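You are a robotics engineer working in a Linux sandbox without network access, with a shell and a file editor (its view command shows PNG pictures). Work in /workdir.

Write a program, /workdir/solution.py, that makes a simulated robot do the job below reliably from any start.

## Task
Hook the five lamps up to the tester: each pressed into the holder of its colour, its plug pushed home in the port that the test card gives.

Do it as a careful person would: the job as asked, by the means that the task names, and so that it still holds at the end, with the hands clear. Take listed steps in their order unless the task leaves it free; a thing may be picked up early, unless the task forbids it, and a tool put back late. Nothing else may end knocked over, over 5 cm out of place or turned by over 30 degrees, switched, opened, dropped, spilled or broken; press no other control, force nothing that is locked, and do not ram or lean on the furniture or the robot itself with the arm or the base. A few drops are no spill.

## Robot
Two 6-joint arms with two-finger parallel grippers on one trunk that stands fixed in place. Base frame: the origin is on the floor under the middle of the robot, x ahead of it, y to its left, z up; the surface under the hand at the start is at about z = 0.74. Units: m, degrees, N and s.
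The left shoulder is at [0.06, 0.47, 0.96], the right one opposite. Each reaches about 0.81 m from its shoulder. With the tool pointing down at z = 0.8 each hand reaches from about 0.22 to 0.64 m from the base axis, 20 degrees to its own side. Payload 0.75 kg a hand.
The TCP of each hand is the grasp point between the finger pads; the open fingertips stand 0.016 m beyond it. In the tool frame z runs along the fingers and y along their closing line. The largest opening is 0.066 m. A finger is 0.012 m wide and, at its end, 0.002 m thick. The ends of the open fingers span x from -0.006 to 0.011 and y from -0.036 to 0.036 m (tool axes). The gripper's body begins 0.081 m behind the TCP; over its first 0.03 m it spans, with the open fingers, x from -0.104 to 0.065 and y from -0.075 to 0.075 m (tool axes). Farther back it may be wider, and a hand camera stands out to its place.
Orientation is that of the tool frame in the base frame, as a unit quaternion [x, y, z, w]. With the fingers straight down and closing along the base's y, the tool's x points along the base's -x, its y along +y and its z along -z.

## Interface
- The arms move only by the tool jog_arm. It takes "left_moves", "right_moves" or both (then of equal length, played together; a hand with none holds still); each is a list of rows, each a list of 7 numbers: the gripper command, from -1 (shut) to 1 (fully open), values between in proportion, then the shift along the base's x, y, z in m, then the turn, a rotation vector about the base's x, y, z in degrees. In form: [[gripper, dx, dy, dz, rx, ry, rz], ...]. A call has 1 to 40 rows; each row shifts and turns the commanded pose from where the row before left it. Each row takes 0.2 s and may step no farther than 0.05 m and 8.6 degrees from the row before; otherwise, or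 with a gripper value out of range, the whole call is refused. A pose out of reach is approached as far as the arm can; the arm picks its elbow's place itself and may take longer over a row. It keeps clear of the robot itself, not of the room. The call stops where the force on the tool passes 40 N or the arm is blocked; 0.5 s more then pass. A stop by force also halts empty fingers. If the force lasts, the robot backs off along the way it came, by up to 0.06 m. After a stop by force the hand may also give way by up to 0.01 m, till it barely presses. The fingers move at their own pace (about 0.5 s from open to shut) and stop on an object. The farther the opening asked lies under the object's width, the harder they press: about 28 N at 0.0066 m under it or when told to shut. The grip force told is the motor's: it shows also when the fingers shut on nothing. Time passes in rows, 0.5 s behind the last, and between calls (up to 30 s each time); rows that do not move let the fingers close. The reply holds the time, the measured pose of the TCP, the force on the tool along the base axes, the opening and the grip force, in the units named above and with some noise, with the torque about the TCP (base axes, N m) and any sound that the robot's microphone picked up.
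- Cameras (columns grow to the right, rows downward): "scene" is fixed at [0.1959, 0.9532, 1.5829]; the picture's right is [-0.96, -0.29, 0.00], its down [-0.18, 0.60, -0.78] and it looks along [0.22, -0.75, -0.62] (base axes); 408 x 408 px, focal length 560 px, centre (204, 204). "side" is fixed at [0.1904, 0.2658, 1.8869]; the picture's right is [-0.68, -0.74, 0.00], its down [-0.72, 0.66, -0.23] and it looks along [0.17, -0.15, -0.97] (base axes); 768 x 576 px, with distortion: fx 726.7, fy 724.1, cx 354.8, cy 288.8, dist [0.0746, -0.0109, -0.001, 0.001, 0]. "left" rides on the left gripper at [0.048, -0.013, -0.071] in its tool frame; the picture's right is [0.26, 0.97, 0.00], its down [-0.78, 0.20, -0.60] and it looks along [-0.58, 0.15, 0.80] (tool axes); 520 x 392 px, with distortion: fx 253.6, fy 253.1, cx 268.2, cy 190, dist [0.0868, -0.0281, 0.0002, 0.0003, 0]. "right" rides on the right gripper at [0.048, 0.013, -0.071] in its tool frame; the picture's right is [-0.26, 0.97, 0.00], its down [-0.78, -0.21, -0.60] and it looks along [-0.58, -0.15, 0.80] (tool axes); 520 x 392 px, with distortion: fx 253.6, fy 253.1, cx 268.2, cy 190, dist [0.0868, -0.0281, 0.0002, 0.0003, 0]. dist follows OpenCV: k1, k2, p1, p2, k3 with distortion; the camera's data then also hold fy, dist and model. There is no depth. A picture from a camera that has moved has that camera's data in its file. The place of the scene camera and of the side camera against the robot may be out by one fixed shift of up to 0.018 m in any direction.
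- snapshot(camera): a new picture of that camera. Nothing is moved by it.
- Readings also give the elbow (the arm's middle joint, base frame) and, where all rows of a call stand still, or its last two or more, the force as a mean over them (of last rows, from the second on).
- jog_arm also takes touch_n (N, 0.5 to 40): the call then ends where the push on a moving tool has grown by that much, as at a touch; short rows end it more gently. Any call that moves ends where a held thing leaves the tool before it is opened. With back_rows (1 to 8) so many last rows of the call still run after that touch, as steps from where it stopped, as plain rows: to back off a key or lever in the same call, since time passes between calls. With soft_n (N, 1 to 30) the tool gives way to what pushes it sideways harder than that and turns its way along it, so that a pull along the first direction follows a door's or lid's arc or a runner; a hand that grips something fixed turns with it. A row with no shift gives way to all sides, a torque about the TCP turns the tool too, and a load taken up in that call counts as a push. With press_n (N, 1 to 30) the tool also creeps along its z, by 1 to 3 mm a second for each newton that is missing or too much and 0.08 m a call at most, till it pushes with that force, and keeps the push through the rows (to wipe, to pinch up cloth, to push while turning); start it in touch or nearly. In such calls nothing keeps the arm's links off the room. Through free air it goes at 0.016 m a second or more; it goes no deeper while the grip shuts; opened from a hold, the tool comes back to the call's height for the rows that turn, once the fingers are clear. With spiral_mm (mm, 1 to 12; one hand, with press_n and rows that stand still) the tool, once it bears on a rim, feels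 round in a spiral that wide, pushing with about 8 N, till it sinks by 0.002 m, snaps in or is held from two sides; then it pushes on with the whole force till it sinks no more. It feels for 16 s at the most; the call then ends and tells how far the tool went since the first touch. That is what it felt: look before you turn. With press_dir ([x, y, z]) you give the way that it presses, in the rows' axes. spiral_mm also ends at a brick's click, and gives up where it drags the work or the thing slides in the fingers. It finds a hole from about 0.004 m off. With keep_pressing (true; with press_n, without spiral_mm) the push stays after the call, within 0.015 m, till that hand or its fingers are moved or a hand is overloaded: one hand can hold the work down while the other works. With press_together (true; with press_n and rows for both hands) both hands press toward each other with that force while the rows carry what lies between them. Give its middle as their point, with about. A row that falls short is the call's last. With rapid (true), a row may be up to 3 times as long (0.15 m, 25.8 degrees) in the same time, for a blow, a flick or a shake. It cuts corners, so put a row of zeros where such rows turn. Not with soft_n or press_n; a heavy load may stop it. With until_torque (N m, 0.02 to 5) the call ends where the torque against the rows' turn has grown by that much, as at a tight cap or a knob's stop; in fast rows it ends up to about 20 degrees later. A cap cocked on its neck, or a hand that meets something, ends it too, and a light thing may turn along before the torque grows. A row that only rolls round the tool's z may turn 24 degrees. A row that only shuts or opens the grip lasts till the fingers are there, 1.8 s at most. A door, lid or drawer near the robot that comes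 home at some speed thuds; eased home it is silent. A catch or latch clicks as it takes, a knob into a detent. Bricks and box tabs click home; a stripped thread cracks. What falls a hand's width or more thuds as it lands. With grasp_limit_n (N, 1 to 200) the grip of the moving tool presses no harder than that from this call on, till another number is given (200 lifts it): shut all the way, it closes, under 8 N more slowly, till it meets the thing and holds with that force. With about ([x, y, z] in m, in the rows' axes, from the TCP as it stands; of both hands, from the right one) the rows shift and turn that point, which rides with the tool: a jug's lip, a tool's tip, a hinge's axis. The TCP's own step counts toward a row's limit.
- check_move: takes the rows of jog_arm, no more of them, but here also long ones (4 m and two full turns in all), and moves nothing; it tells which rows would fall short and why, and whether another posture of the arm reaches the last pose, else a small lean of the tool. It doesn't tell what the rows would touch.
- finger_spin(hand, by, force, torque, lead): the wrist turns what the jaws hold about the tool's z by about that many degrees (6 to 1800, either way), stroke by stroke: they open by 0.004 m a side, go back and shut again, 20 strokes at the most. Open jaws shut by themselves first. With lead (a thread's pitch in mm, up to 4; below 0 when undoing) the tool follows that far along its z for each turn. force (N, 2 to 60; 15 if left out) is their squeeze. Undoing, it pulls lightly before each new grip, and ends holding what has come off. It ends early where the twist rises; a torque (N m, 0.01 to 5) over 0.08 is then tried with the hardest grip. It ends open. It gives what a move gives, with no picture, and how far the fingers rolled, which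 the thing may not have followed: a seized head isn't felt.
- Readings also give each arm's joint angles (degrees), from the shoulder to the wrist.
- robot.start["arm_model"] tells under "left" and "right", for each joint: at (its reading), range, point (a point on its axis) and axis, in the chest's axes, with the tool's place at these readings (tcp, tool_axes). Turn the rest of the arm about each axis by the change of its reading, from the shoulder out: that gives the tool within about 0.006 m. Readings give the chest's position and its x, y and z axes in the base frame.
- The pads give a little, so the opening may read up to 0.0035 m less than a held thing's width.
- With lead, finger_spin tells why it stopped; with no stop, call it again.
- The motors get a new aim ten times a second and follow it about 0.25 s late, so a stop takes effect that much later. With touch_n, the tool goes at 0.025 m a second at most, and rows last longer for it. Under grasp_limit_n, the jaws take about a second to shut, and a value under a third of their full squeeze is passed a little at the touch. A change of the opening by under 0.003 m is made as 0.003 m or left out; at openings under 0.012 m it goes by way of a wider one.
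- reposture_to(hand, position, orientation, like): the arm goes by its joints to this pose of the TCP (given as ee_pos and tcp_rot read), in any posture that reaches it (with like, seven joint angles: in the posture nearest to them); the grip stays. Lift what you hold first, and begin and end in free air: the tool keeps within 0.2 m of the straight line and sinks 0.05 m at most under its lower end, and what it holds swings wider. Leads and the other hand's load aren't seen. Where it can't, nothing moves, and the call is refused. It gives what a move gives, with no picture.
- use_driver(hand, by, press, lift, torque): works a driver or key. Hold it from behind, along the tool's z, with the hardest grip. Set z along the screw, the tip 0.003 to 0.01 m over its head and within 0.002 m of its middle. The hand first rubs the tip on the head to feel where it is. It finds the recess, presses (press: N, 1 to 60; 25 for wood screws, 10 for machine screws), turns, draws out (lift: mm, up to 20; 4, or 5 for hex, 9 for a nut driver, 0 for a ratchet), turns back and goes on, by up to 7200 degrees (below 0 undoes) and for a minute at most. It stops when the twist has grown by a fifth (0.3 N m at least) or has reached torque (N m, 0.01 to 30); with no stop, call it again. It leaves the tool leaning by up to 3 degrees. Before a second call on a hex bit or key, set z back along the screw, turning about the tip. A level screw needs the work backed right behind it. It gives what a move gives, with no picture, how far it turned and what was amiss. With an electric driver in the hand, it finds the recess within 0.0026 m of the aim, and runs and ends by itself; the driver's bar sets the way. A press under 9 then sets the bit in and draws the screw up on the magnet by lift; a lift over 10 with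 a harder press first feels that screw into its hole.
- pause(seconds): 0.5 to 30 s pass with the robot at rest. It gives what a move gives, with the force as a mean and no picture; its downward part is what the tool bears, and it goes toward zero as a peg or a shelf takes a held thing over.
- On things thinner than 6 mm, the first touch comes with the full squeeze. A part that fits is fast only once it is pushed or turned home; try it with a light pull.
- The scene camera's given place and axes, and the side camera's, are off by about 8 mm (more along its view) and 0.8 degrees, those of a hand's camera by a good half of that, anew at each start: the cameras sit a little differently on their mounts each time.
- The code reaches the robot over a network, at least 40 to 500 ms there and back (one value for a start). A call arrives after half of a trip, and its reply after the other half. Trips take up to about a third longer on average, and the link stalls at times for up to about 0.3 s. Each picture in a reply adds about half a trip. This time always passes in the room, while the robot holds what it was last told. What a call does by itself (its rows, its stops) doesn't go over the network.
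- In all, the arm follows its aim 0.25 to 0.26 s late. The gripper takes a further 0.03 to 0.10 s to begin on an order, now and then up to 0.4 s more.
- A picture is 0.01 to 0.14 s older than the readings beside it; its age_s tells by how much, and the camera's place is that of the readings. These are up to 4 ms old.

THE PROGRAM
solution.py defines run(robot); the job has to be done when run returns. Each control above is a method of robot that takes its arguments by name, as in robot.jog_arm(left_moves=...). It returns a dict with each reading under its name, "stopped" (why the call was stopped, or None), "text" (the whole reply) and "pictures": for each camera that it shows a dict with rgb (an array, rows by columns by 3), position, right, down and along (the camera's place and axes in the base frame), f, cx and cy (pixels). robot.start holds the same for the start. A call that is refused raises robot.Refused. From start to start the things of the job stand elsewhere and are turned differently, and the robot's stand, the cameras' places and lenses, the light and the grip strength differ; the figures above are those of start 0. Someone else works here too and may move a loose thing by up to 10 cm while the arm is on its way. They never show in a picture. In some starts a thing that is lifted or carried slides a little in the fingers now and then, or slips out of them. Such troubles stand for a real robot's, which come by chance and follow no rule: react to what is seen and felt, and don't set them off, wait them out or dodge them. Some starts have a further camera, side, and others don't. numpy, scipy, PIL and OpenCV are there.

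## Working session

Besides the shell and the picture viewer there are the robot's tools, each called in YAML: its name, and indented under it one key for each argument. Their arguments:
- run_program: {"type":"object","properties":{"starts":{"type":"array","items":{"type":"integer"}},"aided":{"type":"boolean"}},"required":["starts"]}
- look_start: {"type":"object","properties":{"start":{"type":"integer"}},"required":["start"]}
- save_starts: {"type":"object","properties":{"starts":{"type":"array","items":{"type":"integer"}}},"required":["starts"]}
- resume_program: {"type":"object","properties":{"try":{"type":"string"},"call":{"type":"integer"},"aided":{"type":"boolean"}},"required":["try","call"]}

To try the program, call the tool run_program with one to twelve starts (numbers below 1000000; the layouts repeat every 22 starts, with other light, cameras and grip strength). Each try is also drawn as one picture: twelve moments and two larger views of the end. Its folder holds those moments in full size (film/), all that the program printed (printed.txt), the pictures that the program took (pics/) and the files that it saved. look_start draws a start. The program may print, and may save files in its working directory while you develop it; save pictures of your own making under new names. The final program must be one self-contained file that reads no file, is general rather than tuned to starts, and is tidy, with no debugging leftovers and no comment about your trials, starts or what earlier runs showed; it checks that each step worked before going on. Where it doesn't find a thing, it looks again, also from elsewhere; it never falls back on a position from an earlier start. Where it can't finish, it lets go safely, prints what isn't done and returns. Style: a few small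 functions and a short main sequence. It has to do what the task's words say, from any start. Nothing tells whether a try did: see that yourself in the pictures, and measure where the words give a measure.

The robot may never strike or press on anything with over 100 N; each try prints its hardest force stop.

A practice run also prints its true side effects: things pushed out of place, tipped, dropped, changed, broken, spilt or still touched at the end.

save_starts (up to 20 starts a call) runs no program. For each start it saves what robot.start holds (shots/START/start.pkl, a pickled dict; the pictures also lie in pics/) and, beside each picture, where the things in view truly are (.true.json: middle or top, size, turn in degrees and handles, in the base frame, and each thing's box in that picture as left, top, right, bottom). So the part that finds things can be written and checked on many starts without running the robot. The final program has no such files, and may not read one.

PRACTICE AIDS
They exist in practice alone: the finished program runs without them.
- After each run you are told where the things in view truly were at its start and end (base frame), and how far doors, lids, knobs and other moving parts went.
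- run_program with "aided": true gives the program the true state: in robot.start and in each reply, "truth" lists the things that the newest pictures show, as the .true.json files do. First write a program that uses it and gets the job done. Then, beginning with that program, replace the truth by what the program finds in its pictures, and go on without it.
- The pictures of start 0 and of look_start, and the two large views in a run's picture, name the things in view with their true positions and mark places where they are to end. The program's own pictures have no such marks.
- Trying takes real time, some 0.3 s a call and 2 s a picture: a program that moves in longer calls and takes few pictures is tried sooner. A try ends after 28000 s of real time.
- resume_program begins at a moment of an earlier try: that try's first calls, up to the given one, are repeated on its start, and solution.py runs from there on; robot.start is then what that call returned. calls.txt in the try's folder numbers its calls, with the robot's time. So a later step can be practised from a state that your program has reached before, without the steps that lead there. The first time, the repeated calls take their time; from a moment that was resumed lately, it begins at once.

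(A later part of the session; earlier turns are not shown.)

```bash
cd /workdir; cat w/p4_job.py
```

```text
# ---------------------------------------------------------------- planning

def hand_points(opening):
    """Points along the gripper's outermost edges, in the tool's frame."""
    y = opening / 2
    edges = [([-0.004, y + 0.001, 0.017], [-0.028, y + 0.008, -0.06]), ([0.01, y + 0.002, 0.017], [0.02, y + 0.026, -0.03]),
             ([0.02, y + 0.026, -0.03], [0.02, 0.078, -0.075]), ([0.02, 0.078, -0.075], [-0.035, 0.078, -0.075]),
             ([-0.035, 0.078, -0.075], [-0.11, 0.02, -0.075]), ([0.03, 0.015, -0.055], [0.07, 0.025, -0.07]), ([0.07, 0.025, -0.07], [0.045, 0.03, -0.2])]
    half = np.vstack([np.linspace(a, b, 6) for a, b in edges])
    return np.vstack([half, half * [1, -1, 1]])


def clearance(tools, opening, boxes):
    """The least distance from the hand to the boxes (pose of the middle, half sizes) for each tool pose."""
    points = hand_points(opening) @ tools[:, :3, :3].swapaxes(1, 2) + tools[:, None, :3, 3]
    beyond = np.array([abs(place(inv(M), points)) - half for M, half in boxes])
    return (norm(np.maximum(beyond, 0), axis=3) + np.minimum(beyond.max(3), 0)).min((0, 2))


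def back(distance):
    return pose(-distance * Z)


def upright(M):
    return M[2, 0] < -0.7


def in_socket(goal):
    return goal[2, 3] > -0.04


class Move:
    """One hand's way of taking a thing to a goal in the tester's frame: the angle of its grip, and its roll at either end."""

    def __init__(self, cost, arm, goal, angle, pick_roll, put_roll):
        self.cost, self.arm, self.goal, self.angle = cost, arm, goal, angle
        self.pick_roll, self.put_roll = turn('X', pick_roll), turn('X', put_roll)


class Job:
    ROLLS = np.arange(-180, 180, 10)

    def __init__(self, robot):
        self.arms = [Arm(robot, side) for side in ('left', 'right')]
        self.lamps, self.plugs = ({colour: kind(colour) for colour in PAINT} for kind in (Lamp, Plug))
        self.things = [*self.lamps.values(), *self.plugs.values()]
        self.tester = self.colours = None

    def obstacles(self, thing=None):
        boxes = [(pose([0, 0, 0.6]), [0.183, 0.6, 0.235])]
        if self.tester is not None:
            boxes.append((self.tester @ pose(-0.0275 * Z), [0.055, 0.13, 0.0275]))
        return boxes + [(lamp.pose @ pose(-0.019 * X), [0.019, 0.0105, 0.0105]) for lamp in self.lamps.values() if lamp is not thing and lamp.pose is not None]

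    def grip_costs(self, arm, thing, M, lying):
        """The cost of holding the thing at pose M, for each of its grips and each roll about its axis."""
        rolls = np.array([M @ turn('X', roll) for roll in self.ROLLS])
        tools = (rolls @ np.array([thing.grip(angle, lying) for angle in thing.ANGLES])[:, None]).reshape(-1, 4, 4)
        table = (pose([0.4, 0, min(TABLE, M[2, 3] - 0.006) - 0.11]), [1, 1, 0.1])
        room = clearance(tools, thing.OPENING, self.obstacles(thing) + [table])
        askew = tools[:, 2, 1] / (0.25 if M[2, 3] < TABLE + 0.018 else 0.7)
        cost = arm.strain(tools) + 0.5 * arm.strain(tools @ back(0.09)) + 0.6 * np.exp(np.minimum(-room / 0.004, 5)) + askew ** 2
        return (cost + 100 * (tools[:, 2, 2] > -0.45)).reshape(len(thing.ANGLES), -1)

    def best_move(self, thing, start, goal):
        """The easiest way for one hand to take the thing from a pose to a goal. A lamp's lead should end up towards the robot."""
        liking = np.minimum(list(thing.ANGLES.values()), 50 if in_socket(goal) else 0.3)[:, None, None]
        first, last = self.ROLLS[:, None], self.ROLLS
        twist = upright(start) * ((first / 60) ** 4 + ((last - first) / 70) ** 2) + upright(goal) * (last / 110) ** 2
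        corners = 100 * isinstance(thing, Plug) * (first % 90)
        moves = []
        for arm in self.arms:
            pick, put = (self.grip_costs(arm, thing, M, not upright(start)) for M in (start, self.tester @ goal))
            cost = pick[:, :, None] + put[:, None] + liking + twist + corners
            a, i, j = np.unravel_index(cost.argmin(), cost.shape)
            moves.append(Move(cost.min(), arm, goal, list(thing.ANGLES)[a], self.ROLLS[i], self.ROLLS[j]))
        return min(moves, key=lambda move: move.cost)

    def by_way_of(self, thing, stop, home):
        """The first of two moves that take a thing home with a stop on the way, at the cost of both."""
        move = self.best_move(thing, thing.pose, stop)
        move.cost += 1 + self.best_move(thing, self.tester @ stop, home).cost
        return move

    def stops(self, thing):
        """Where a thing can be put down for another grip: in a free holder, or on the table in front of the tester."""
        taken = [lamp.seat for lamp in self.lamps.values() if lamp.seat is not None]
        holders = [holder(k) for k in range(5) if isinstance(thing, Lamp) and all(apart(holder(k), seat) > 0.01 for seat in taken)]
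        spots = [pose([-0.14, y, thing.WIDTH / 2 - 0.055]) @ turn('Z', yaw) for y in (-0.08, 0, 0.08) for yaw in (-50, 0, 50)]
        return holders + ([] if upright(thing.pose) else spots)

    def plan(self, thing, home):
        moves = [self.best_move(thing, thing.pose, home)]
        if moves[0].cost > 2:
            moves += [self.by_way_of(thing, stop, home) for stop in self.stops(thing)]
        return min(moves, key=lambda move: move.cost)

    def order(self, ports):
        """The order of the colours that leaves a free holder for each hand-over, and few leads hanging over ports still to be used."""
        homes, costs = {colour: k for k, colour in enumerate(self.colours)}, {}
        for (colour, lamp), k in itertools.product(self.lamps.items(), range(5)):
            home = holder(homes[colour])
            costs[colour, k] = 0 if lamp.pose is None else (self.best_move(lamp, lamp.pose, home) if k == homes[colour] else self.by_way_of(lamp, holder(k), home)).cost

        def cost(order):
            free = [{homes[colour] for colour in order[i:]} for i in range(5)]
            return sum(min(costs[colour, k] for k in empty) + 0.5 * (ports[colour] not in empty) for colour, empty in zip(order, free))
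        return min(itertools.permutations(self.colours), key=cost)

    # ------------------------------------------------------------ looking

    def use(self, arm):
        for other in self.arms:
            if other is not arm and apart(other.pose, other.rest) > 0.05:
                other.travel(other.rest, 0.03)
        return arm

    def overlook(self, spot, arms=None, distance=0.18):
        """A picture of a spot, taken by the hand that gets there most easily."""
        leans = grid(np.arange(-75, 76, 15), [0, 10, 20, 30, 40]).reshape(-1, 2)
        tools = np.array([pose(spot) @ leaning(*lean) @ pose([0.04, 0, -distance]) for lean in leans])
        liking = norm((leans - [0, 12]) / [60, 35], axis=1) ** 2 + np.exp(np.minimum(-clearance(tools, 0.066, self.obstacles()) / 0.015, 5))
        arm, costs = min(((arm, arm.strain(tools) + liking) for arm in arms or self.arms), key=lambda item: item[1].min())
        if arm.grip > -1:
            arm.grip = 1.0
        self.use(arm).travel(tools[costs.argmin()], 0.03)
        return arm.look()

    def see_tester(self, view, guesses, doubt):
        """Measures the tester anew, and with it what sits in it."""
        fits = [fit(view, tester_model(self.colours), guess, [doubt] * 3 + [doubt / 3] * 3, 0.4) for guess in guesses if guess is not None]
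        M, _ = max(fits, key=lambda item: item[1])
        if M is not None:
            self.tester = M
            for thing in self.things:
                thing.pose = thing.pose if thing.seat is None else M @ thing.seat
        return M is not None

    def find_tester(self, arms=None):
        middle = np.array([0.5, -0.03, TESTER_TOP]) if self.tester is None else self.tester[:3, 3]
        for shift in ([0, 0], [0.06, -0.1], [0.06, 0.1], [-0.05, -0.1], [-0.05, 0.1], [0.1, 0], [-0.1, 0]):
            view = self.overlook(middle + [*shift, 0] + 0.03 * X, arms, 0.22)
            guess, colours = spot_tester(view, self.colours)
            if guess is not None:
                self.colours = colours
                if self.see_tester(view, [guess], 7):
                    return
        raise Setback('the tester was not found')

    def read_card(self):
        """The port (from 0) for each colour. The fingers hide part of the card, so its two columns are read from different places."""
        colours = digits = None
        for ahead, side in itertools.product((0.12, 0.07, 0.17), (-0.13, 0.13, -0.2, 0.2, -0.06, 0.06)):
            if (digits if side < 0 else colours) is None:
                view = self.overlook(self.tester[:3, 3] + [ahead, side, 0], distance=0.22)
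                faces = [card_face(view, self.tester, yaw) for yaw in (0, -10, 10, -20, 20)]
                sure, reading = max((read_digits(*face) for face in faces), key=lambda item: item[0])
                digits = digits or (reading if sure > 0.45 else None)
                colours = colours or next(filter(None, (read_dots(*face) for face in faces)), None)
        if not (colours and digits):
            raise Setback('the test card could not be read')
        return dict(zip(colours, digits))

    def sight(self, view, thing, reach=1.0):
        """Looks for a thing in a picture, within reach of where it was."""
        lamp, last = self.lamps[thing.colour], thing.pose

        def allowed(spots, level):
            x, y, _ = place(inv(self.tester), spots).T
            ok = (norm(spots - view.eye, axis=1) < 0.4) & (((abs(x) < 0.065) & (abs(y) < 0.14)) == (level > TESTER_TOP))
            if thing is not lamp and lamp.pose is not None:
                ok &= (x < 0.08) & (norm(np.cross(unit(spots - view.eye), place(lamp.pose, lamp.MIDDLE) - view.eye), axis=1) > 0.025)
            for decoy in thing.decoys:
                ok &= norm(spots - decoy, axis=1) > 0.025
            return ok if last is None else ok & (norm(spots - last[:3, 3], axis=1) < reach)
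        best, stood = 0, thing is lamp and (last is None or upright(last))
        for score, guess in thing.candidates(view, allowed)[:4]:
            if upright(guess) and stood and last is not None:
                guess = pose(guess[:3, 3], last[:3, :3])
            M, share = thing.measure(view, guess, [5, 5, 5, 1, 3, 3] if upright(guess) else [4, 4, 5, 4, 4, 8])
            merit = share * score * (1 if upright(guess) == stood else 0.6)
            if merit > max(best, 0.2):
                best, thing.pose = merit, M
        return best > 0

    def survey(self):
        """Looks over the table until each lamp has shown, and where the plugs lie."""
        y = self.tester[1, 3]
        first = [[0.57, y - 0.27], [0.33, y - 0.12], [0.3, y + 0.2], [0.57, y + 0.3]]
        for i, spot in enumerate(first + sorted(AREA, key=lambda spot: abs(spot[0] - 0.55))):
            if i >= len(first) and all(lamp.pose is not None for lamp in self.lamps.values()):
                return
            view = self.overlook([*spot, TABLE + 0.02], distance=0.22)
            for thing in self.things:
                if thing.pose is None:
                    self.sight(view, thing)

    def find(self, thing):
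        """Looks for a thing where it should be, then farther and farther away."""
        lamp = self.lamps[thing.colour]
        expected = self.tester[:2, 3] - [0.2, 0] if thing.pose is None else thing.pose[:2, 3]
        if thing is not lamp and lamp.pose is not None:
            way = expected - lamp.pose[:2, 3]
            expected = lamp.pose[:2, 3] + unit(way) * min(norm(way), 0.28)
        for spot in [expected] + sorted(AREA, key=lambda spot: norm(spot - expected))[:14]:
            view = self.overlook([*spot, TABLE + 0.02])
            if thing is not lamp:
                self.see_tester(view, [self.tester], 9)
            if self.sight(view, thing):
                return
        raise Setback(f'the {thing.name} was not found')

    # ------------------------------------------------------------ handling

    def approach(self, thing, home):
        """Brings a hand to where it can take the thing, and plans anew on what it sees from there."""
        move = self.plan(thing, home)
        for _ in range(4):
            if move.cost > 12:
                raise Setback(f'no hand can get at the {thing.name}')
            arm = self.use(move.arm)
            arm.grip = thing.OPENING / 0.033 - 1
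            arm.travel(thing.pose @ move.pick_roll @ thing.grip(move.angle, not upright(thing.pose)) @ back(0.09))
            view = arm.look()
            thing.seat = None
            if not self.sight(view, thing, 0.15):
                raise Setback(f'the {thing.name} is not where it was')
            for lamp in self.lamps.values():
                if lamp is not thing and lamp.seat is None and lamp.pose is not None and apart(lamp.pose, thing.pose) < 0.15:
                    self.sight(view, lamp, 0.15)
            self.see_tester(view, [self.tester], 6)
            move = self.plan(thing, home)
            step = gap(arm.pose, thing.pose @ move.pick_roll @ thing.grip(move.angle, not upright(thing.pose)) @ back(0.09))
            if move.arm is arm and norm(step[:3]) < 0.045 and norm(step[3:]) < 0.5:
                return move
        raise Setback(f'the {thing.name} could not be made out')

    def pick(self, thing, move):
        """Shuts the hand on the thing; gives the thing's pose in the tool's frame."""
        arm, grip = move.arm, move.pick_roll @ thing.grip(move.angle, not upright(thing.pose))
        arm.go(thing.pose @ grip @ back(0.033), 0.003)
        M, _ = thing.measure(arm.look(), thing.pose, [4, 4, 4, 1, 2, 2] if upright(thing.pose) else [4, 4, 4, 2, 2, 5])
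        if M is None:
            raise Setback(f'the {thing.name} does not show from near by')
        thing.pose = M
        arm.go(M @ grip @ back(0.008), 0.0015, 0.01, 4)
        if arm.go(M @ grip, 0.001, 0.01, 4) > 0.005:
            raise Setback(f'the fingers did not get round the {thing.name}')
        arm.set_opening(0)
        if abs(arm.opening + 0.001 - thing.WIDTH) > 0.003:
            arm.set_opening(thing.OPENING)
            raise Setback(f'the {thing.name} was not gripped')
        held = inv(move.pick_roll) @ grip
        held[[0, 2], 3] = (inv(M @ move.pick_roll) @ arm.pose)[[0, 2], 3]
        return inv(held)

    def lift(self, thing, arm):
        """Draws the thing out of its socket or off the table."""
        plugged = upright(thing.pose) or abs(place(inv(self.tester), thing.pose[:3, 3]) - [-0.06, 0, -0.03])[[0, 2]].max() < 0.01
        arm.jog(arm.split(np.r_[-0.035 * thing.pose[:3, 0] if plugged else 0.035 * Z, 0, 0, 0], 0.008))

    def line_up(self, thing, move, held):
        """Brings the pin just in front of its socket, by looking at both; gives the thing's pose in the tool's frame."""
        arm = move.arm

        def aim(distance):
            return self.tester @ move.goal @ move.put_roll @ pose(-(thing.PIN + distance) * X) @ inv(held)

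        def see_held(view):
            M, _ = thing.measure(view, arm.pose @ held, [3, 0.4, 2, 1, 5, 1])
            return held if M is None else inv(arm.pose) @ M
        for attempt in range(3):
            arm.travel(pose(place(self.tester, [-0.015, move.goal[1, 3], 0]), aim(0)[:3, :3]) @ back(0.12))
            view, before = arm.look(), self.tester
            if not self.see_tester(view, [self.tester, spot_tester(view, self.colours)[0]], 8):
                self.find_tester([arm])
            elif apart(before, self.tester) < 0.035:
                break
        held = see_held(view)
        arm.go(pose(0.035 * Z) @ aim(0.02), 0.02)
        for attempt in range(3):
            arm.go(aim(0.01), 0.003, 0.012)
            view, before = arm.look(), aim(0.01)
            if not self.see_tester(view, [self.tester], 3):
                raise Setback('the tester does not show from near by')
            held = see_held(view)
            if apart(before, aim(0.01)) < 0.004:
                break
        arm.go(aim(0.003), 0.0008, 0.01)
        return held

    def push(self, thing, move, held, home):
        """Feels the pin into its socket; if that is its home, presses harder step by step until it snaps."""
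        arm, socket = move.arm, self.tester @ move.goal
        arm.snapped = False
        arm.press(10 if move.goal is home else 4, socket[:3, 0], 2, spiral_mm=4)
        if (inv(socket) @ arm.pose @ held)[0, 3] < 0.0025 - thing.PIN and not arm.snapped:
            return False
        for newtons in (14, 18, 22, 26, 30):
            if move.goal is home and not arm.snapped:
                arm.press(newtons, socket[:3, 0])
        return True

    def let_go(self, arm):
        arm.set_opening(arm.opening + 0.018)
        arm.jog(arm.split(gap(arm.pose, arm.pose @ back(0.06)), 0.015))

    def set_down(self, arm, tool):
        """Lowers what the hand holds until it touches the table, and lets go."""
        arm.travel(pose(0.018 * Z) @ tool)
        arm.press(3, -Z, 10)
        self.let_go(arm)

    def seated(self, thing, view):
        """Whether the thing shows at home in its seat; None if that can't be made out."""
        if self.see_tester(view, [self.tester], 4):
            M, _ = thing.measure(view, self.tester @ thing.seat, [4, 1.5, 1.5, 3, 2, 2])
            if M is not None:
                return (inv(self.tester @ thing.seat) @ M)[0, 3] > -0.0035

    def put(self, thing, move, held, home):
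        """Puts the thing down at the move's goal; tells whether it is at home now."""
        arm = move.arm
        if not in_socket(move.goal):
            self.set_down(arm, self.tester @ move.goal @ move.put_roll @ inv(held))
            thing.pose = self.tester @ move.goal
            return False
        for attempt in range(3):
            held = self.line_up(thing, move, held)
            if self.push(thing, move, held, home):
                break
            arm.jog(arm.split(np.r_[-0.025 * (self.tester @ move.goal)[:3, 0], 0, 0, 0], 0.008))
        else:
            raise Setback(f'the {thing.name} did not find its socket')
        self.let_go(arm)
        thing.seat = move.goal @ move.put_roll @ (inv(move.pick_roll) if upright(move.goal) else np.eye(4))
        thing.pose = self.tester @ thing.seat
        return move.goal is home and (self.seated(thing, arm.look()) or arm.snapped)

    def recover(self, thing):
        """After a setback: what is still held is set down in front of the tester, and the hands rise."""
        for arm in self.arms:
            if arm.grip == -1 and self.tester is not None:
                if arm.opening > 0.006:
                    self.set_down(arm, pose(place(self.tester, [-0.16, np.sign(arm.shoulder[1]) * 0.05, -0.02]), arm.pose[:3, :3]))
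                thing.pose, thing.seat = pose([*arm.pose[:2, 3], TABLE]), None
            arm.set_opening(max(0.033 * (arm.grip + 1), 0.03))

    def mount(self, thing, home):
        """Takes a thing home, in as many moves and attempts as that needs; tells whether it got there."""
        lost = isinstance(thing, Plug) or thing.pose is None
        for attempt in range(7):
            try:
                if lost:
                    self.find(thing)
                move = self.approach(thing, home)
                held = self.pick(thing, move)
                self.lift(thing, move.arm)
                if self.put(thing, move, held, home):
                    return True
                lost = False
            except Setback as setback:
                print(f'{setback}; trying again')
                self.recover(thing)
                lost = True
        return False


AREA = list(grid([0.25, 0.37, 0.49, 0.61], np.arange(-0.45, 0.46, 0.15)).reshape(-1, 2))


def run(robot):
    job, done = Job(robot), []
    try:
        job.find_tester()
        ports = job.read_card()
        job.survey()
        for colour in job.order(ports):
            for thing, home in ((job.lamps[colour], holder(job.colours.index(colour))), (job.plugs[colour], port(ports[colour]))):
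                if job.mount(thing, home):
                    done.append(thing)
        job.use(None)
    except Setback as setback:
        print(setback)
    missing = [thing.name for thing in job.things if thing not in done]
    print('Not done: ' + ', '.join(missing) if missing else 'All five lamps are hooked up.')
```

```bash
cd /workdir; cat w/p1_see.py
```

```text
"""Hooks five lamps up to the tester: each lamp into the holder of its colour, then its plug into the port on the card.

Everything is found with the hand cameras and measured anew by the hand that works on it, because the arms'
readings are only good locally. Poses are 4 x 4 matrices in the base frame. A lamp's or plug's own frame has
its origin where the pin leaves the body, and the pin points along x; a socket's frame is that of the thing at home in it.
"""
import itertools

import cv2
import numpy as np
from scipy.optimize import linear_sum_assignment
from scipy.spatial.transform import Rotation

X, Y, Z = np.eye(3)
inv, norm = np.linalg.inv, np.linalg.norm

TABLE, RACK_TOP, TESTER_TOP, CLEAR = 0.74, 0.762, 0.795, 0.91
PITCH = 0.0488
PAINT = {'orange': np.array([245, 150, 35.]), 'red': np.array([200, 40, 40.]), 'white': np.array([225, 232, 235.]),
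         'blue': np.array([40, 90, 215.]), 'green': np.array([40, 160, 70.])}
PALEST = {'orange': 0.58, 'red': 0.4, 'blue': 0.48, 'green': 0.3}
CASE, TABLE_TOP = np.array([85, 98, 118.]), np.array([190, 185, 165.])
DARK, ANY = -np.ones(3), np.zeros(3)
FINGER_HULLS = [np.array([[0.0095, -0.001, 0.017], [-0.003, -0.001, 0.017], [-0.03, 0.006, -0.06], [0.0095, 0.003, 0.017], [0.0185, 0.023, -0.03], [0, 0.023, -0.06]]),
                np.array([[0.017, 0.019, -0.027], [0.017, 0.059, -0.027], [-0.03, 0.006, -0.06], [-0.03, 0.059, -0.04]])]


# ---------------------------------------------------------------- geometry

def pose(p=(0, 0, 0), R=np.eye(3)):
    M = np.eye(4)
    M[:3, :3], M[:3, 3] = R, p
    return M


def turn(axes, *degrees):
    return pose(R=Rotation.from_euler(axes, np.squeeze(degrees), degrees=True).as_matrix())


def nudge(x):
    return pose(x[:3], Rotation.from_rotvec(x[3:]).as_matrix())


def gap(A, B):
    """The shift and the rotation vector (base axes) that lead from pose A to pose B."""
    return np.r_[B[:3, 3] - A[:3, 3], Rotation.from_matrix(B[:3, :3] @ A[:3, :3].T).as_rotvec()]


def apart(A, B):
    return norm(A[:3, 3] - B[:3, 3])


def place(M, points):
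    return np.asarray(points) @ M[:3, :3].T + M[:3, 3]


def unit(v):
    return v / np.maximum(norm(v, axis=-1, keepdims=True), 1e-12)


def heading(v):
    return np.degrees(np.arctan2(v[1], v[0]))


def grid(*axes):
    return np.stack(np.meshgrid(*axes, indexing='ij'), -1)


def ramp(value, zero, one):
    return np.clip((value - zero) / (one - zero), 0, 1)


def leaning(yaw, tilt):
    """A tool that points down, with its tip tilted towards the heading yaw and its camera behind."""
    return turn('ZY', yaw, 180 - tilt)


def pointing(p, axis):
    """The pose at p whose x lies along the axis and whose y is level."""
    side = unit(np.cross(Z if abs(axis[2]) < 0.7 else X, axis))
    return pose(p, np.c_[axis, side, np.cross(axis, side)])


# ---------------------------------------------------------------- pictures

def sample(image, uv):
    flat = np.ascontiguousarray(uv, np.float32).reshape(-1, 2)
    rows = np.resize(flat, (len(flat) // 1000 + 1, 1000, 2))
    values = cv2.remap(image, rows, None, cv2.INTER_LINEAR, borderMode=cv2.BORDER_REPLICATE)
    return values.reshape(-1, *image.shape[2:])[:len(flat)].reshape(uv.shape[:-1] + image.shape[2:])


def tint(colour):
    return PAINT[colour] - (TABLE_TOP if colour == 'white' else PAINT[colour].mean())


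def likeness(rgb, colour):
    """How much colours look like a paint or like the tester's 'case', from 0 to 1."""
    grey = rgb.mean(-1)
    hue = rgb - grey[..., None]
    richness = norm(hue, axis=-1) / (grey + 5)
    if colour == 'case':
        return ramp((rgb[..., 2] - rgb[..., 0]) / (grey + 5), -0.03, 0.07) * ramp(richness, 0.55, 0.4) * ramp(grey, 160, 135) * ramp(grey, 40, 60)
    if colour == 'white':
        return ramp(richness, 0.25, 0.15) * ramp(grey, 110, 150)
    return ramp(unit(hue) @ unit(tint(colour)), 0.9, 0.96) * ramp(richness - PALEST[colour], 0, 0.2)


def camera_of(picture):
    return pose(picture['position'], Rotation.from_matrix(np.c_[picture['right'], picture['down'], picture['along']]).as_matrix())


class View:
    """A hand camera's picture, with the camera's pose and the part of it that the fingers leave free."""

    def __init__(self, picture, camera):
        self.rgb = cv2.GaussianBlur(picture['rgb'].astype(np.float32), (0, 0), 0.7)
        self.camera, self.eye = camera, camera[:3, 3]
        self.f = np.array([picture['f'], picture.get('fy', picture['f'])])
        self.centre = np.array([picture['cx'], picture['cy']])
        self.dist = np.array(picture.get('dist', np.zeros(5)), float)
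        self.free = np.ones(self.rgb.shape[:2], np.float32)
        self.free[:3] = self.free[-3:] = self.free[:, :3] = self.free[:, -3:] = 0

    def project(self, points):
        P = place(inv(self.camera), points)
        xy = P[..., :2] / np.maximum(P[..., 2:], 0.005)
        r2 = np.minimum((xy ** 2).sum(-1, keepdims=True), 2.5)
        k1, k2, p1, p2 = self.dist[:4]
        return (xy * (1 + k1 * r2 + k2 * r2 ** 2 + 2 * (xy @ [[p2], [p1]])) + r2 * [p2, p1]) * self.f + self.centre

    def hide(self, corners):
        cv2.fillConvexPoly(self.free, cv2.convexHull(self.project(corners).round().astype(np.int32)), 0)

    def expose(self):
        self.rgb *= np.clip(190 / np.percentile(self.rgb.mean(2)[self.free > 0], 88), 0.6, 1.6)

    def shows(self, colour):
        """The likeness of each pixel to a colour; hidden ones get a low value."""
        return np.where(self.free > 0, likeness(self.rgb, colour), 0.2).astype(np.float32)

    def at(self, image, points):
        return sample(image, self.project(points))


# ---------------------------------------------------------------- fitting outlines

def edge(points, outward, contrast):
    """Outline samples: place, direction, outward direction, and the colour inside less that outside."""
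    n = len(points) - 1
    return np.c_[(points[1:] + points[:-1]) / 2, unit(np.diff(points, axis=0)), np.broadcast_to(outward, (n, 3)), np.tile(unit(contrast), (n, 1))]


def line(a, b, outward, n, contrast):
    return edge(np.linspace(a, b, n + 1), outward, contrast)


def arc(centre, radius, a, b, n, contrast, span=180, outward=None):
    t = np.radians(np.linspace(-span, span, n + 1))
    d = np.outer(np.cos(t), a) + np.outer(np.sin(t), b)
    return edge(centre + radius / np.cos((t[1] - t[0]) / 2) * d, d[1:] + d[:-1] if outward is None else outward, contrast)


def outline(view, model, M):
    """The samples of a model at pose M, with their pixels, their normals and whether they are in sight."""
    E = model(place(inv(M), view.eye))
    uv, along, out = (view.project(place(M, E[:, :3] + d)) for d in (0, 1e-4 * E[:, 3:6], 1e-4 * E[:, 6:9]))
    n = unit((along - uv)[:, ::-1] * [1, -1])
    n *= np.where((n * (out - uv)).sum(1) < 0, -1, 1)[:, None]
    return E, uv, n, sample(view.free, uv) > 0.9


def strength(step, contrast):
    """How well a step in colour suits an edge's contrast; a contrast of zero is suited by any step."""
    return np.where(contrast.any(-1), (step * contrast).sum(-1), norm(3 * step - 2 * step.mean(-1, keepdims=True), axis=-1))


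def search(view, model, guess, sigma):
    """The rough pose, as a nudge of the guess, at which the model's outline shows the most contrast."""
    rng = np.random.default_rng(0)
    x, spread = np.zeros(6), np.diag(sigma ** 2)
    shade = np.log(view.rgb + 15) * 60
    size = norm(sigma[:3]) * view.f[0] / apart(view.camera, guess)
    for reach in np.geomspace(np.clip(size / 2, 3, 12), 2, 5):
        E, _, n, _ = outline(view, model, guess @ nudge(x))
        xs = rng.multivariate_normal(x, spread, 800)
        uv = view.project(place(guess, E[:, :3] @ Rotation.from_rotvec(xs[:, 3:]).as_matrix().transpose(0, 2, 1) + xs[:, None, :3]))
        score = sum(np.clip(strength(sample(shade, uv - k * n) - sample(shade, uv + k * n), E[:, 9:]), -20, 60) for k in (reach, reach / 3))
        best = xs[np.argsort(-(score * sample(view.free, uv)).sum(1))[:40]]
        x, spread = best[:15].mean(0), 1.5 * np.cov(best.T)
    return x


def nearest_edges(view, uv, n, contrast, reach):
    """How far along its normal each sample's edge lies in the picture (pixels), and how steep it is."""
    s = np.arange(-reach - 1, reach + 1.01, 0.5)
    profile = sample(view.rgb, uv[:, None] + s[:, None] * n[:, None])
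    slope = strength(profile[:, :-2] - profile[:, 2:], contrast[:, None])
    a, b, c = slope[:, :-2], slope[:, 1:-1], slope[:, 2:]
    merit = np.where((b >= a) & (b > c), np.minimum(b, 40) * np.exp(-0.5 * (s[2:-2] / reach) ** 2), 0)
    k, i = np.arange(len(uv)), merit.argmax(1)
    a, b, c = a[k, i], b[k, i], c[k, i]
    return s[2:-2][i] + 0.25 * (a - c) / np.minimum(a - 2 * b + c, -1e-6), b * (merit.max(1) > 0)


def refine(view, model, guess, sigma, x):
    """Draws the outline to the nearest edges. Gives the nudge and how many samples found theirs, of how many in sight."""
    for reach in (5, 3, 2, 2):
        E, uv, n, seen = outline(view, model, guess @ nudge(x))
        offset, slope = nearest_edges(view, uv, n, E[:, 9:], reach)
        found = uv + offset[:, None] * n
        trust = np.minimum(slope / 25, 1) * (seen & (slope > 5))

        def miss(x):
            return ((view.project(place(guess @ nudge(x), E[:, :3])) - found) * n).sum(1)

        for _ in range(3):
            r = miss(x)
            J = np.stack([(miss(x + d) - r) / 1e-5 for d in 1e-5 * np.eye(6)], 1)
            w = trust / (1 + (5 * r / reach) ** 2)
            x = x - np.linalg.solve(J.T @ (J * w[:, None]) + np.diag(sigma ** -2), J.T @ (w * r) + x / sigma ** 2)
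    return x, int(((trust > 0) & (abs(miss(x)) < 1.2)).sum()), int(seen.sum())


def fit(view, model, guess, sigma, least=0.5):
    """Lays a model's outline on the picture's edges; sigma is the doubt about the guess (mm and degrees, in its own axes).
    Gives the pose, or None if less than the least share of the outline finds an edge, and that share."""
    sigma = np.r_[np.divide(sigma[:3], 1000), np.radians(sigma[3:])]
    results = [refine(view, model, guess, sigma, x) for x in (np.zeros(6), search(view, model, guess, sigma))]
    x, hits, seen = max(results, key=lambda result: result[1] - norm(result[0] / sigma) ** 2)
    return guess @ nudge(x) if hits >= max(least * seen, 20) else None, hits / (seen + 5)


def finger_model(opening, origin):
    parts = []
    for s in (-1, 1):
        a, b = np.array([[0.0085, s * (opening / 2 + 0.0006), 0.016], [-0.0016, s * (opening / 2 + 0.0003), 0.0152]]) - origin
        parts += [line(a, b, [0, -s, 1], 8, DARK), line(a, a + [0.0059, s * 0.0136, -0.03], X, 25, DARK),
                  line(b, b + [-0.018, s * 0.005, -0.05], [-1, -s, 0], 25, DARK)]
    return lambda eye: np.vstack(parts)


# ---------------------------------------------------------------- the tester

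def holder(k):
    """The k-th holder from the left in the tester's frame: the middle of its top, x to its back and y to the left."""
    return pose([0.0005, (2 - k) * PITCH, 0]) @ turn('Y', 90)


def port(k):
    return pose([-0.055, (2 - k) * PITCH, -0.0304])


def tester_model(colours):
    parts = [line([-0.057, -0.125, -0.055], [-0.057, 0.125, -0.055], [-1, 0, -1], 60, DARK),
             line([0.0545, -0.125, 0], [0.0545, 0.125, 0], [1, 0, 1], 30, DARK)]
    for k, colour in enumerate(colours):
        parts += [arc(holder(k)[:3, 3], 0.0184, X, Y, 28, PAINT[colour] - CASE), arc(holder(k)[:3, 3], 0.0041, X, Y, 8, DARK)]
    ports = [arc(port(k)[:3, 3], radius, Y, Z, 12, shade) for k in range(5) for radius, shade in ((0.00306, DARK), (0.00417, -DARK))]

    def model(eye):
        ends = [line([-0.05, s * 0.1302, 0], [0.05, s * 0.1302, 0], s * Y, 12, DARK) for s in (-1, 1) if s * eye[1] < 0.12]
        return np.vstack(parts + ends + (ports if eye[0] < -0.1 and eye[2] < 0.15 else []))
    return model


def disc_points(k):
    return arc(holder(k)[:3, 3], 0.013, X, Y, 6, ANY)[:, :3]


def spot_tester(view, colours=None):
    """The pose at which five discs in a row show on the case, and their colours; None if there is none."""
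    paints = {colour: view.shows(colour) for colour in PAINT}
    discs = [paints[colour] for colour in colours] if colours else [np.max(list(paints.values()), 0)] * 5
    case, between = view.shows('case'), grid([-0.017, 0.017], PITCH * np.arange(-2.5, 3), [0]).reshape(-1, 3)
    spots = grid(np.arange(0.28, 0.72, 0.004), np.arange(-0.36, 0.36, 0.004), TESTER_TOP + np.array([-0.01, 0, 0.01])).reshape(-1, 1, 3)
    spots = spots[view.at(cv2.blur(case, (25, 25)), spots)[:, 0] > 0.15]
    best, M = 0.25, None
    for yaw in range(-45, 46, 3) if len(spots) else ():
        R = turn('Z', yaw)
        rings = np.array([view.at(discs[k], spots + place(R, disc_points(k))).mean(1) for k in range(5)])
        score = np.sqrt(rings.mean(0) * rings.min(0)) * view.at(case, spots + place(R, between)).mean(1)
        if score.max() > best:
            best, M = score.max(), pose(spots[score.argmax(), 0]) @ R
    if M is None or colours:
        return M, colours
    match = np.array([[view.at(paints[colour], place(M, disc_points(k))).mean() for colour in PAINT] for k in range(5)])
    rows, order = linear_sum_assignment(-match)
    return (M, [list(PAINT)[i] for i in order]) if match[rows, order].min() > 0.45 else (None, None)


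# ---------------------------------------------------------------- lamps and plugs

class Thing:
    """A lamp or a plug. PAINTED, BLACK and their surroundings are points with z towards the camera."""

    def __init__(self, colour):
        self.colour, self.name = colour, f'{colour} {type(self).__name__.lower()}'
        self.pose = self.seat = None
        self.decoys = []

    def looks(self, view, spots, axis, paint):
        """How well the picture suits this thing with its painted part at each of the spots."""
        towards = view.eye - spots
        up = unit(towards - np.outer(towards @ axis, axis))
        frames = np.stack([np.broadcast_to(axis, up.shape), np.cross(up, axis), up], 1)

        def values(image, points):
            return view.at(image, spots[:, None] + (points - self.MIDDLE).reshape(-1, 3) @ frames)
        painted, beside = values(view.rgb, self.PAINTED).mean(1, keepdims=True), values(view.rgb, self.BY_PAINTED)
        distinct = ramp(norm(beside - painted, axis=2), 10, 30) * ramp(beside.max(2), 40, 70)
        dark = ramp(values(view.rgb, self.BLACK).mean((1, 2)) / (values(view.rgb, self.BY_BLACK).mean((1, 2)) + 1), 0.85, 0.3)
        alike = values(paint, self.PAINTED).mean(1) - 0.8 * (self.colour != 'white') * values(paint, self.BY_PAINTED).mean(1)
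        return np.maximum(alike, 0) ** 2 * distinct.mean(1) ** 2 * dark * values(view.free, self.BLACK).min(1)

    def candidates(self, view, allowed):
        """The likeliest poses of this thing in the picture, with their scores, best first."""
        paint, grey, found = view.shows(self.colour), view.rgb.mean(2), []
        black = ((grey < 0.6 * cv2.blur(grey, (31, 31))) * view.free).astype(np.float32)
        for level, axes in self.RESTS:
            spots = grid(np.arange(0.15, 0.75, 0.002), np.arange(-0.58, 0.58, 0.002), [level])[:, :, 0]
            by_black = cv2.dilate(view.at(black, spots), np.ones((23, 23))) > 0.5
            spots = spots[by_black & (view.at(cv2.blur(paint, (3, 3)), spots) > 0.7)]
            spots = spots[allowed(spots, level)]
            if len(spots):
                scores = np.array([self.looks(view, spots, axis, paint) for axis in axes])
                for _ in range(3):
                    a, i = np.unravel_index(scores.argmax(), scores.shape)
                    found.append((scores[a, i], pointing(spots[i], axes[a]) @ pose(-self.MIDDLE)))
                    scores[:, norm(spots - spots[i], axis=1) < 0.02] = 0
        return sorted((item for item in found if item[0] > 0.2), key=lambda item: -item[0])

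    def measure(self, view, guess, sigma, least=0.5):
        """This thing's pose near the guess, or None if its outline or its colour doesn't show there, and how well it fits."""
        M, share = fit(view, self.model, guess, sigma, least)
        painted = M is not None and likeness(view.at(view.rgb, place(M, self.MIDDLE + np.outer([-0.004, 0, 0.004], X))) * 1.3, self.colour).max() > 0.3
        return (M, share) if painted else (None, 0)

    def grip(self, angle, lying):
        """The tool's pose in this thing's frame, with the pads on its axis, or as much higher as the table demands."""
        G = pose(self.STATION * X) @ leaning(0, angle) @ pose([-0.0025, 0, -0.01])
        up = np.sign(np.cos(np.radians(angle)))
        lowest = (up * place(G, [[0.011, 0, 0.018], [-0.006, 0, 0.018]])[:, 2]).min()
        return pose(lying * up * max(0.002 - self.WIDTH / 2 - lowest, 0) * Z) @ G


LEVEL_AXES = [turn('Z', yaw)[:3, 0] for yaw in range(0, 360, 12)]


class Lamp(Thing):
    WIDTH, PIN, STATION, OPENING = 0.021, 0.014, -0.018, 0.045
    ANGLES = {110: 0.15, 115: 0, 120: 0, 125: 0.03, 130: 0.08, 135: 0.15, 140: 0.25, 145: 0.4, 150: 0.6, 165: 50, 180: 50, 195: 50}
    MIDDLE = -0.029 * X
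    PAINTED = grid([-0.033, -0.028], [-0.004, 0, 0.004], [0.005])
    BY_PAINTED = np.r_[grid([-0.034, -0.027], [-0.016, 0.016], [0]).reshape(-1, 3), [[-0.047, 0, 0]]]
    BLACK = grid([-0.015, -0.009, -0.004], [-0.006, 0, 0.006], [0.009])
    BY_BLACK = grid([-0.015, -0.006], [-0.016, 0.016], [0])
    RESTS = [(RACK_TOP + 0.029, [-Z]), (TESTER_TOP + 0.029, [-Z]), (TABLE + 0.0105, LEVEL_AXES), (TESTER_TOP + 0.0105, LEVEL_AXES)]

    def model(self, eye):
        body, dome, neck, crown = 0.0105, 0.0098, -0.0222 * X, -0.0279 * X
        a = unit(eye * [0, 1, 1])
        b, half = np.cross(a, X), np.arccos(min(body / norm(eye[1:]), 1))
        parts = [arc(0 * X, body, a, b, 20, DARK, np.degrees(half), a + X), arc(neck, dome, a, b, 20, PAINT[self.colour], np.degrees(half), a + X)]
        for s in (-1, 1):
            d = a * np.cos(half) + s * b * np.sin(half)
            parts += [line(body * d, body * d + neck, d, 12, DARK), line(dome * d + neck, dome * d + crown, d, 4, tint(self.colour))]
        e = eye - crown
        k = min(dome / norm(e), 0.9)
        return np.vstack(parts + [arc(crown + k * k * e, dome * np.sqrt(1 - k * k), np.cross(unit(e), b), b, 24, tint(self.colour), 85)])


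class Plug(Thing):
    WIDTH, PIN, STATION, OPENING = 0.012, 0.01, -0.015, 0.03
    ANGLES = {20: 0.2, 25: 0.03, 30: 0, 35: 0.2, 40: 0.6, 10: 50, 0: 50, -15: 50, 170: 50, 180: 50, 195: 50, 210: 50}
    MIDDLE = -0.013 * X
    PAINTED = grid([-0.021, -0.016, -0.01, -0.005], [-0.003, 0.003], [0.004])
    BY_PAINTED = np.r_[grid([-0.02, -0.013, -0.006], [-0.013, 0.013], [0]).reshape(-1, 3), [[0.015, 0, 0], [0.019, 0, 0]]]
    BLACK = np.r_[grid([-0.031, -0.034], [-0.0015, 0.0015], [0.001]).reshape(-1, 3), [[-0.039, 0, 0], [-0.043, 0, 0]]]
    BY_BLACK = grid([-0.04, -0.033], [-0.009, 0.009], [0])
    RESTS = [(TABLE + 0.006, LEVEL_AXES), (TESTER_TOP + 0.006, LEVEL_AXES)]

    def model(self, eye):
        half, rounding, pin, paint = np.array([0.012, 0.005, 0.005]), 0.001, 0.00225, ANY if self.colour == 'white' else tint(self.colour)
        eye, parts = eye - self.MIDDLE, []
        for d, corner in itertools.product(np.eye(3), itertools.product((-1, 1), repeat=3)):
            if d @ corner > 0 and (1 - d) @ (eye * corner > half) == 1:
                middle = (1 - d) * corner * half
                out = unit(np.cross(d, eye - middle))
                middle += rounding * out * np.sign(out @ middle)
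                parts.append(line(middle - half * d, middle + half * d, middle, 16 if d[0] else 7, paint))
        up = unit(eye * [0, 1, 1])
        side = np.cross(X, up)
        for d in (side, -side):
            parts += [line(-0.013 * X + 0.0041 * d, -0.023 * X + 0.00275 * d, d, 10, DARK), line(0.013 * X + pin * d, 0.0205 * X + pin * d, d, 6, ANY)]
        parts.append(arc(0.0205 * X, pin, np.cross(unit(eye - 0.0205 * X), side), side, 6, ANY, 80))
        if eye[0] < -0.013:
            parts.append(arc(-0.013 * X, 0.0041, up, side, 10, -PAINT[self.colour], 80, up + X))
        E = np.vstack(parts)
        spans = np.sort((np.array([-half, half])[:, None] - eye) / (E[:, :3] - eye + 1e-12), axis=0)
        E[:, :3] += self.MIDDLE
        return E[spans[0].max(1) > np.minimum(spans[1].min(1), 1)]
```

```bash
cd /workdir; cat w/dev.py; cat w/p2_card.py; cat solution.py; cat w/lg.py w/lk.py; ls runs/018_start19
```

```text
"""dev harness: logs steps, saves looks with overlays and resumable states"""
import sys, os, pickle, time, traceback, builtins
sys.path.insert(0,'/workdir/w')
import core
from core import *
np.set_printoptions(precision=3,suppress=True,linewidth=200)
class S: calls=0; t=0.0; depth=0; n=0; truth={}; view=None; LOG=None; last=None
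def say(*a):
    if S.LOG is None: S.LOG=open('log.txt','w')
    print(f'{S.calls:4d} {S.t:5.0f} '+' '*S.depth+' '.join(map(str,a)),file=S.LOG,flush=True)
def mm(g): return '['+' '.join(f'{v:.1f}' for v in np.r_[g[:3]*1000,np.degrees(g[3:])])+']'
def ps(M): return 'None' if M is None else f'({M[0,3]*1000:.0f},{M[1,3]*1000:.0f},{M[2,3]*1000:.0f} h{heading(M[:3,0]):.0f} e{np.degrees(np.arcsin(np.clip(M[2,0],-1,1))):.0f})'
def draw(view,model,M,im,z=1,bad=False):
    E,uv,n,seen=outline(view,model,M); off,st=nearest_edges(view,uv,n,E[:,9:],2)
    for p,s,o,t in zip(uv,seen,off,st):
        if s: cv2.circle(im,tuple(np.clip((p+.5)*z-.5,-99,9999).round().astype(int).tolist()),1,(255,0,255) if bad else (0,255,0) if abs(o)<1.2 and t>5 else (0,0,255),-1)
class Spy:
    def __init__(s,r): s.r=r; s.start=r.start; s.Refused=r.Refused
    def __getattr__(s,k):
        f=getattr(s.r,k)
        def g(**kw):
            r=f(**kw); S.calls+=1; S.t=r.get('time',S.t); S.last=r
            if k=='snapshot': S.truth={t['name']:t for t in r.get('truth',[])}; S.pic=r['pictures'][kw['camera']]
            extra=[l for l in r['text'].split('\n') if not l.startswith(('left_','right_','chest','time','left j','right j','stops so far'))] if k!='snapshot' else []
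            if extra: say('   >',' | '.join(extra)[:260])
            return r
        return g
def wrap(cls,name,pre=None,post=None):
    f=getattr(cls,name)
    def g(self,*a,**k):
        if pre: say(name,pre(self,*a,**k))
        S.depth+=1
        try: r=f(self,*a,**k)
        except Setback as e:
            if not hasattr(e,'told'): say('!! SETBACK',e); e.told=1
            raise
        finally: S.depth-=1
        if post:
            t=post(self,r,*a,**k)
            if t: say(name,'->',t)
        return r
    setattr(cls,name,g)
def flush():
    if S.view is not None: cv2.imwrite(f'looks/{S.n:03d}.jpg',S.view.im,[1,92])
def install():
    os.makedirs('looks',exist_ok=True)
    look=Arm.look
    def look2(self):
        flush(); S.n+=1; S.view=None; v=look(self); S.view=v
        v.im=cv2.resize((255*(np.clip(S.pic['rgb']/255.*v.rgb.mean()/S.pic['rgb'].mean(),0,1))**.8).astype(np.uint8)[...,::-1],None,fx=2,fy=2,interpolation=cv2.INTER_CUBIC)
        pickle.dump(dict(pic=S.pic,camera=v.camera,tool=self.pose,opening=self.opening,truth=S.truth,side=self.side),open(f'looks/{S.n:03d}.pkl','wb'))
        say(f'#{S.n} look',self.side,(self.pose[:3,3]*1000).round(),np.degrees(self.joints).round()); return v
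    Arm.look=look2
    fit0=core.fit
    def fit2(view,model,guess,sigma,least=0.5):
        M,share=fit0(view,model,guess,sigma,least)
        nm=getattr(getattr(model,'__self__',None),'name',model.__qualname__.split('_')[0])
        say('  fit',nm,f'{share:.2f}',ps(guess) if M is None else ps(M)+' d'+mm(gap(np.eye(4),inv(guess)@M)),'FAIL' if M is None else '')
        if hasattr(view,'im'): draw(view,model,guess if M is None else M,view.im,2,M is None)
        S.fits=getattr(S,'fits',[]); S.fits.append((S.n,nm,guess,sigma,M,share))
        return M,share
    core.fit=fit2
    mv=lambda m:f'{m.arm.side} cost {m.cost:.2f} angle {m.angle} rolls {np.degrees(np.arctan2(m.pick_roll[2,1],m.pick_roll[1,1])):.0f},{np.degrees(np.arctan2(m.put_roll[2,1],m.put_roll[1,1])):.0f} goal {ps(m.goal)}'
    def state(job,thing,home):
        robots=[a.robot for a in job.arms]
        for a in job.arms: a.robot=None
        pickle.dump(job,open(f'state_{S.calls}.pkl','wb'))
        for a,r in zip(job.arms,robots): a.robot=r
        return '=========== '+thing.name
    def tr(thing):
        t=S.truth.get(thing.colour+(' plate lamp' if isinstance(thing,Lamp) else ' lamp plug')); T=S.truth.get('lamp tester')
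        if not t: return ''
        s=f"true {t['centre']} tilt {t.get('tilt')}"
        if T: s+=f" rel {(place(inv(pose(T['centre'])@turn('Z',(T['yaw']+180)%180-90)),t['centre'])*1000).round(1)} tester {T['centre'][:2]} {T['yaw']}"
        return s
    wrap(Job,'mount',state,lambda j,r,*a:str(r))
    wrap(Job,'find_tester',lambda j,*a:'',lambda j,r,*a:ps(j.tester)+str(j.colours))
    wrap(Job,'read_card',lambda j:'',lambda j,r:str({k:int(v) for k,v in r.items()}))
    wrap(Job,'survey',lambda j:'',lambda j,r:' '.join(t.name[0]+t.name[-4]+ps(t.pose) for t in j.things))
    wrap(Job,'order',None,lambda j,r,*a:str(r))
    wrap(Job,'find',lambda j,t:t.name,lambda j,r,t:ps(t.pose)+tr(t))
    wrap(Job,'plan',None,lambda j,r,*a:mv(r))
    wrap(Job,'pick',lambda j,t,m:'',lambda j,r,t,m:f'opening {m.arm.opening} off {mm(gap(t.grip(m.angle,not upright(t.pose)),inv(r)))}')
    wrap(Job,'line_up',lambda j,*a:'')
    rel=lambda j,m,held:mm(gap(np.eye(4),inv(j.tester@m.goal@m.put_roll)@m.arm.pose@held))
    wrap(Job,'push',lambda j,t,m,h,*a:rel(j,m,h),lambda j,r,t,m,h,*a:f'{r} snapped {m.arm.snapped} '+rel(j,m,h))
    wrap(Job,'seated',None,lambda j,r,t,v:f'{r} {tr(t)}')
    wrap(Job,'recover',lambda j,*a:''); wrap(Job,'set_down',lambda j,*a:'')
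    p0={}
    def pre(a,n,d,*r,**k): p0[0]=(a.pose,S.t); return f'{n} N'
    wrap(Arm,'press',pre,lambda a,r,n,d,*x,**k:f'went {1000*(a.pose[:3,3]-p0[0][0][:3,3])@d:.1f} mm in {S.t-p0[0][1]:.1f}s F {a.force}')
    def gopost(a,r,M,within=0.004,*x,**k): return f'off {mm(gap(a.pose,M))}' if r>max(within*1.5,0.0015) else ''
    wrap(Arm,'go',None,gopost)
def main(robot,body=None):
    install(); t=time.process_time()
    try: (body or core.run)(Spy(robot))
    except Exception: say(traceback.format_exc()); print(traceback.format_exc()[-600:])
    flush(); pickle.dump(getattr(S,'fits',[]),open('fits.pkl','wb')); say('cpu',round(time.process_time()-t))
def resume(robot,path):
    job=pickle.load(open('/workdir/runs/'+path,'rb')); r=robot.pause(seconds=0.5)
    for a in job.arms: a.robot=robot; a.note(r)
    return job


# ---------------------------------------------------------------- the card

DIGITS = """
..####  .####.  .####.  ...##.  ######
######  ##..##  ##..##  ..###.  ##....
######  ##..##  ##..##  ..###.  ##....
...###  ....##  ....##  .####.  #####.
...###  ...###  ..###.  .#.##.  ##..##
...###  ..###.  ....##  ##.##.  ....##
...###  .###..  ##..##  ######  ##..##
...###  ###...  ##..##  ######  ##..##
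...###  ######  .####.  ...##.  .####.
"""


def card_face(view, tester, yaw):
    """The picture as if taken square on to a card that leans behind the tester, a pixel to the millimetre, and where it is not hidden."""
    M = pose([tester[0, 3] + 0.135, tester[1, 3], TABLE]) @ turn('ZY', yaw, 30)
    uv = view.project(place(M, grid([0], np.arange(0.4, -0.4, -0.001), np.arange(0.4, -0.08, -0.001))[0].swapaxes(0, 1)))
    return sample(view.rgb, uv), sample(view.free, uv) > 0.9


def blobs(mask):
    _, labels, stats, middles = cv2.connectedComponentsWithStats(mask.astype(np.uint8))
    return [(*stats[i], middles[i], labels[y:y + h, x:x + w] == i) for i, (x, y, w, h, area) in enumerate(stats) if i and area > 40]


def column_error(points, rows):
    """How far points are from standing in these rows of an evenly spaced column, as a share of the spacing."""
    slope, start = np.polyfit(rows, points, 1)
    return norm(points - start - np.outer(rows, slope), axis=1).max() / norm(slope) if 30 < slope[1] < 90 and abs(slope[0]) < 0.6 * slope[1] else 1


def read_dots(face, seen):
    """The colours of the rows from the top down, or None. The white dot is told by the place that the others leave for it."""
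    paper, dots = (likeness(face * 1.3, 'white') > 0.5) | ~seen, []
    for colour in PALEST:
        rounds = [(middle, colour) for x, y, w, h, area, middle, _ in blobs((likeness(face, colour) > 0.5) & seen)
                  if 15 < min(w, h) and max(w, h) < 65 and area > 0.65 * w * h and paper[[y, y, y + h - 1, y + h - 1], [x, x + w - 1] * 2].sum() > 2]
        dots += rounds[:1]
    if len(dots) < 4:
        return None
    dots.sort(key=lambda dot: dot[0][1])
    points, colours = np.array([dot[0] for dot in dots]), [dot[1] for dot in dots]
    for white in range(5):
        rows = np.delete(np.arange(5), white)
        x, y = np.polyval(np.polyfit(rows, points, 1), white).round().astype(int)
        patch = np.s_[max(y - 8, 0):y + 9, max(x - 8, 0):x + 9]
        if column_error(points, rows) < 0.15 and paper[patch].mean() > 0.9:
            return colours[:white] + ['white'] + colours[white:] if seen[patch].any() else None


def read_digits(face, seen):
    """How sure the reading is, and the port numbers from the top down: the last glyph of each row, matched with the digits."""
    grey = face.mean(2)
    ink = (grey < 0.55 * cv2.blur(cv2.dilate(grey, np.ones((31, 31))), (15, 15))) | ~seen
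    shapes = np.array([[[c == '#' for c in word] for word in row.split()] for row in DIGITS.strip().split('\n')], np.float32).swapaxes(0, 1)
    shapes = unit((shapes - shapes.mean((1, 2), keepdims=True)).reshape(5, -1))
    glyphs = []
    for x, y, w, h, _, middle, mask in blobs(ink):
        band = ink[y + h // 4:y + h - h // 4]
        if 15 < h < 55 and 0.2 * h < w < 0.9 * h and x > h and band[:, x - h:x].mean() > 0.1 and not band[:, x + w:x + w + h // 3].any():
            small = cv2.resize(mask.astype(np.float32), (6, 9), interpolation=cv2.INTER_AREA).ravel()
            glyphs.append((np.array([x + w, y + h / 2]), shapes @ unit(small - small.mean())))
    best = (0, None)
    for five in itertools.combinations(sorted(sorted(glyphs, key=lambda g: -g[1].max())[:12], key=lambda g: g[0][1]), 5):
        if column_error(np.array([g[0] for g in five]), np.arange(5)) < 0.2:
            match = np.array([g[1] for g in five])
            rows, digits = linear_sum_assignment(-match)
            best = max(best, (match[rows, digits].min(), list(digits)), key=lambda item: item[0])
    return best
import sys; sys.path.insert(0,'/workdir/w')
import dev,pickle
from dev import *
def run(robot):
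    job=Job(robot); D=[]
    for a in job.arms: a.robot=Spy(robot)
    a=job.use(job.arms[1]); a.set_opening(0)
    for k,(h,t) in enumerate(((0,30),(-40,35),(70,30))):
        M=pose([0.40,-0.44 ,0.775])@leaning(h,t); a.travel(M); A=a.pose.copy()
        for i in range(14):
            g=np.r_[0,0,-0.004,0,0,0]; a.jog([g,np.zeros(6),np.zeros(6),np.zeros(6)]); A=pose(g[:3])@A; r=S.last
            q=a.solve(a.pose[None])[0]; D.append((k,a.solve(A[None])[0]-q,np.array(r['right_mean force']),np.array(r['right_torque']),a.forward(q)[1],a.pose,q))
            if norm(a.force)>27: break
        a.jog(a.split(np.r_[0,0,0.08,0,0,0]))
    pickle.dump(D,open('D.pkl','wb'))
"""lg.py RUN [from to [level]]  level 0 key events, 1 + looks & good fits, 2 all"""
import sys,glob,re
for d in sorted(glob.glob('/workdir/runs/'+sys.argv[1])):
  a,b=(int(sys.argv[2]),int(sys.argv[3])) if len(sys.argv)>3 else (0,99999); lv=int(sys.argv[4]) if len(sys.argv)>4 else 0
  n=''
  for l in open(d+'/log.txt'):
    try: c=int(l[:4])
    except ValueError: print(l.rstrip()); continue
    t=re.sub(' +',' ',l[10:].strip())
    if t.startswith('#'): n=t.split()[0]
    if not a<=c<=b or 'joints allow' in t and '|' not in t: continue
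    t=re.sub(r"\w+ joints allow[^|]*\|?",'',t)
    t=re.sub(r"stops so far[^|]*\|?",'',t); t=t.replace('(the readings are from after the stop)','').replace('the commanded pose is now the measured one','reset')
    if t.strip()=='>': continue
    if lv<2 and (t.startswith('fit') and 'FAIL' in t and 'tester' not in t): continue
    if lv<1 and (t.startswith(('fit','#','go ->','line_up','find_tester','read_card','survey','recover','mount ->')) or t=='pick' or re.match(r'(find \w+ \w+|press \d+ N)$',t)): continue
    print(c,n if lv<1 else '',t[:170])
"""lk.py RUN scale cols n n n -> m2.png"""
import sys,glob,cv2; sys.path.insert(0,'/workdir/w')
from mont import mont
d=glob.glob('/workdir/runs/'+sys.argv[1])[0]; sc=float(sys.argv[2])/2
mont([cv2.resize(cv2.imread(f'{d}/looks/{int(n):03d}.jpg'),None,fx=sc,fy=sc,interpolation=cv2.INTER_AREA) for n in sys.argv[4:]],int(sys.argv[3]),'/workdir/w/m2.png',sys.argv[4:])
D.pkl
calls.txt
film
film.png
log.txt
pics
printed.txt
solution.py
```

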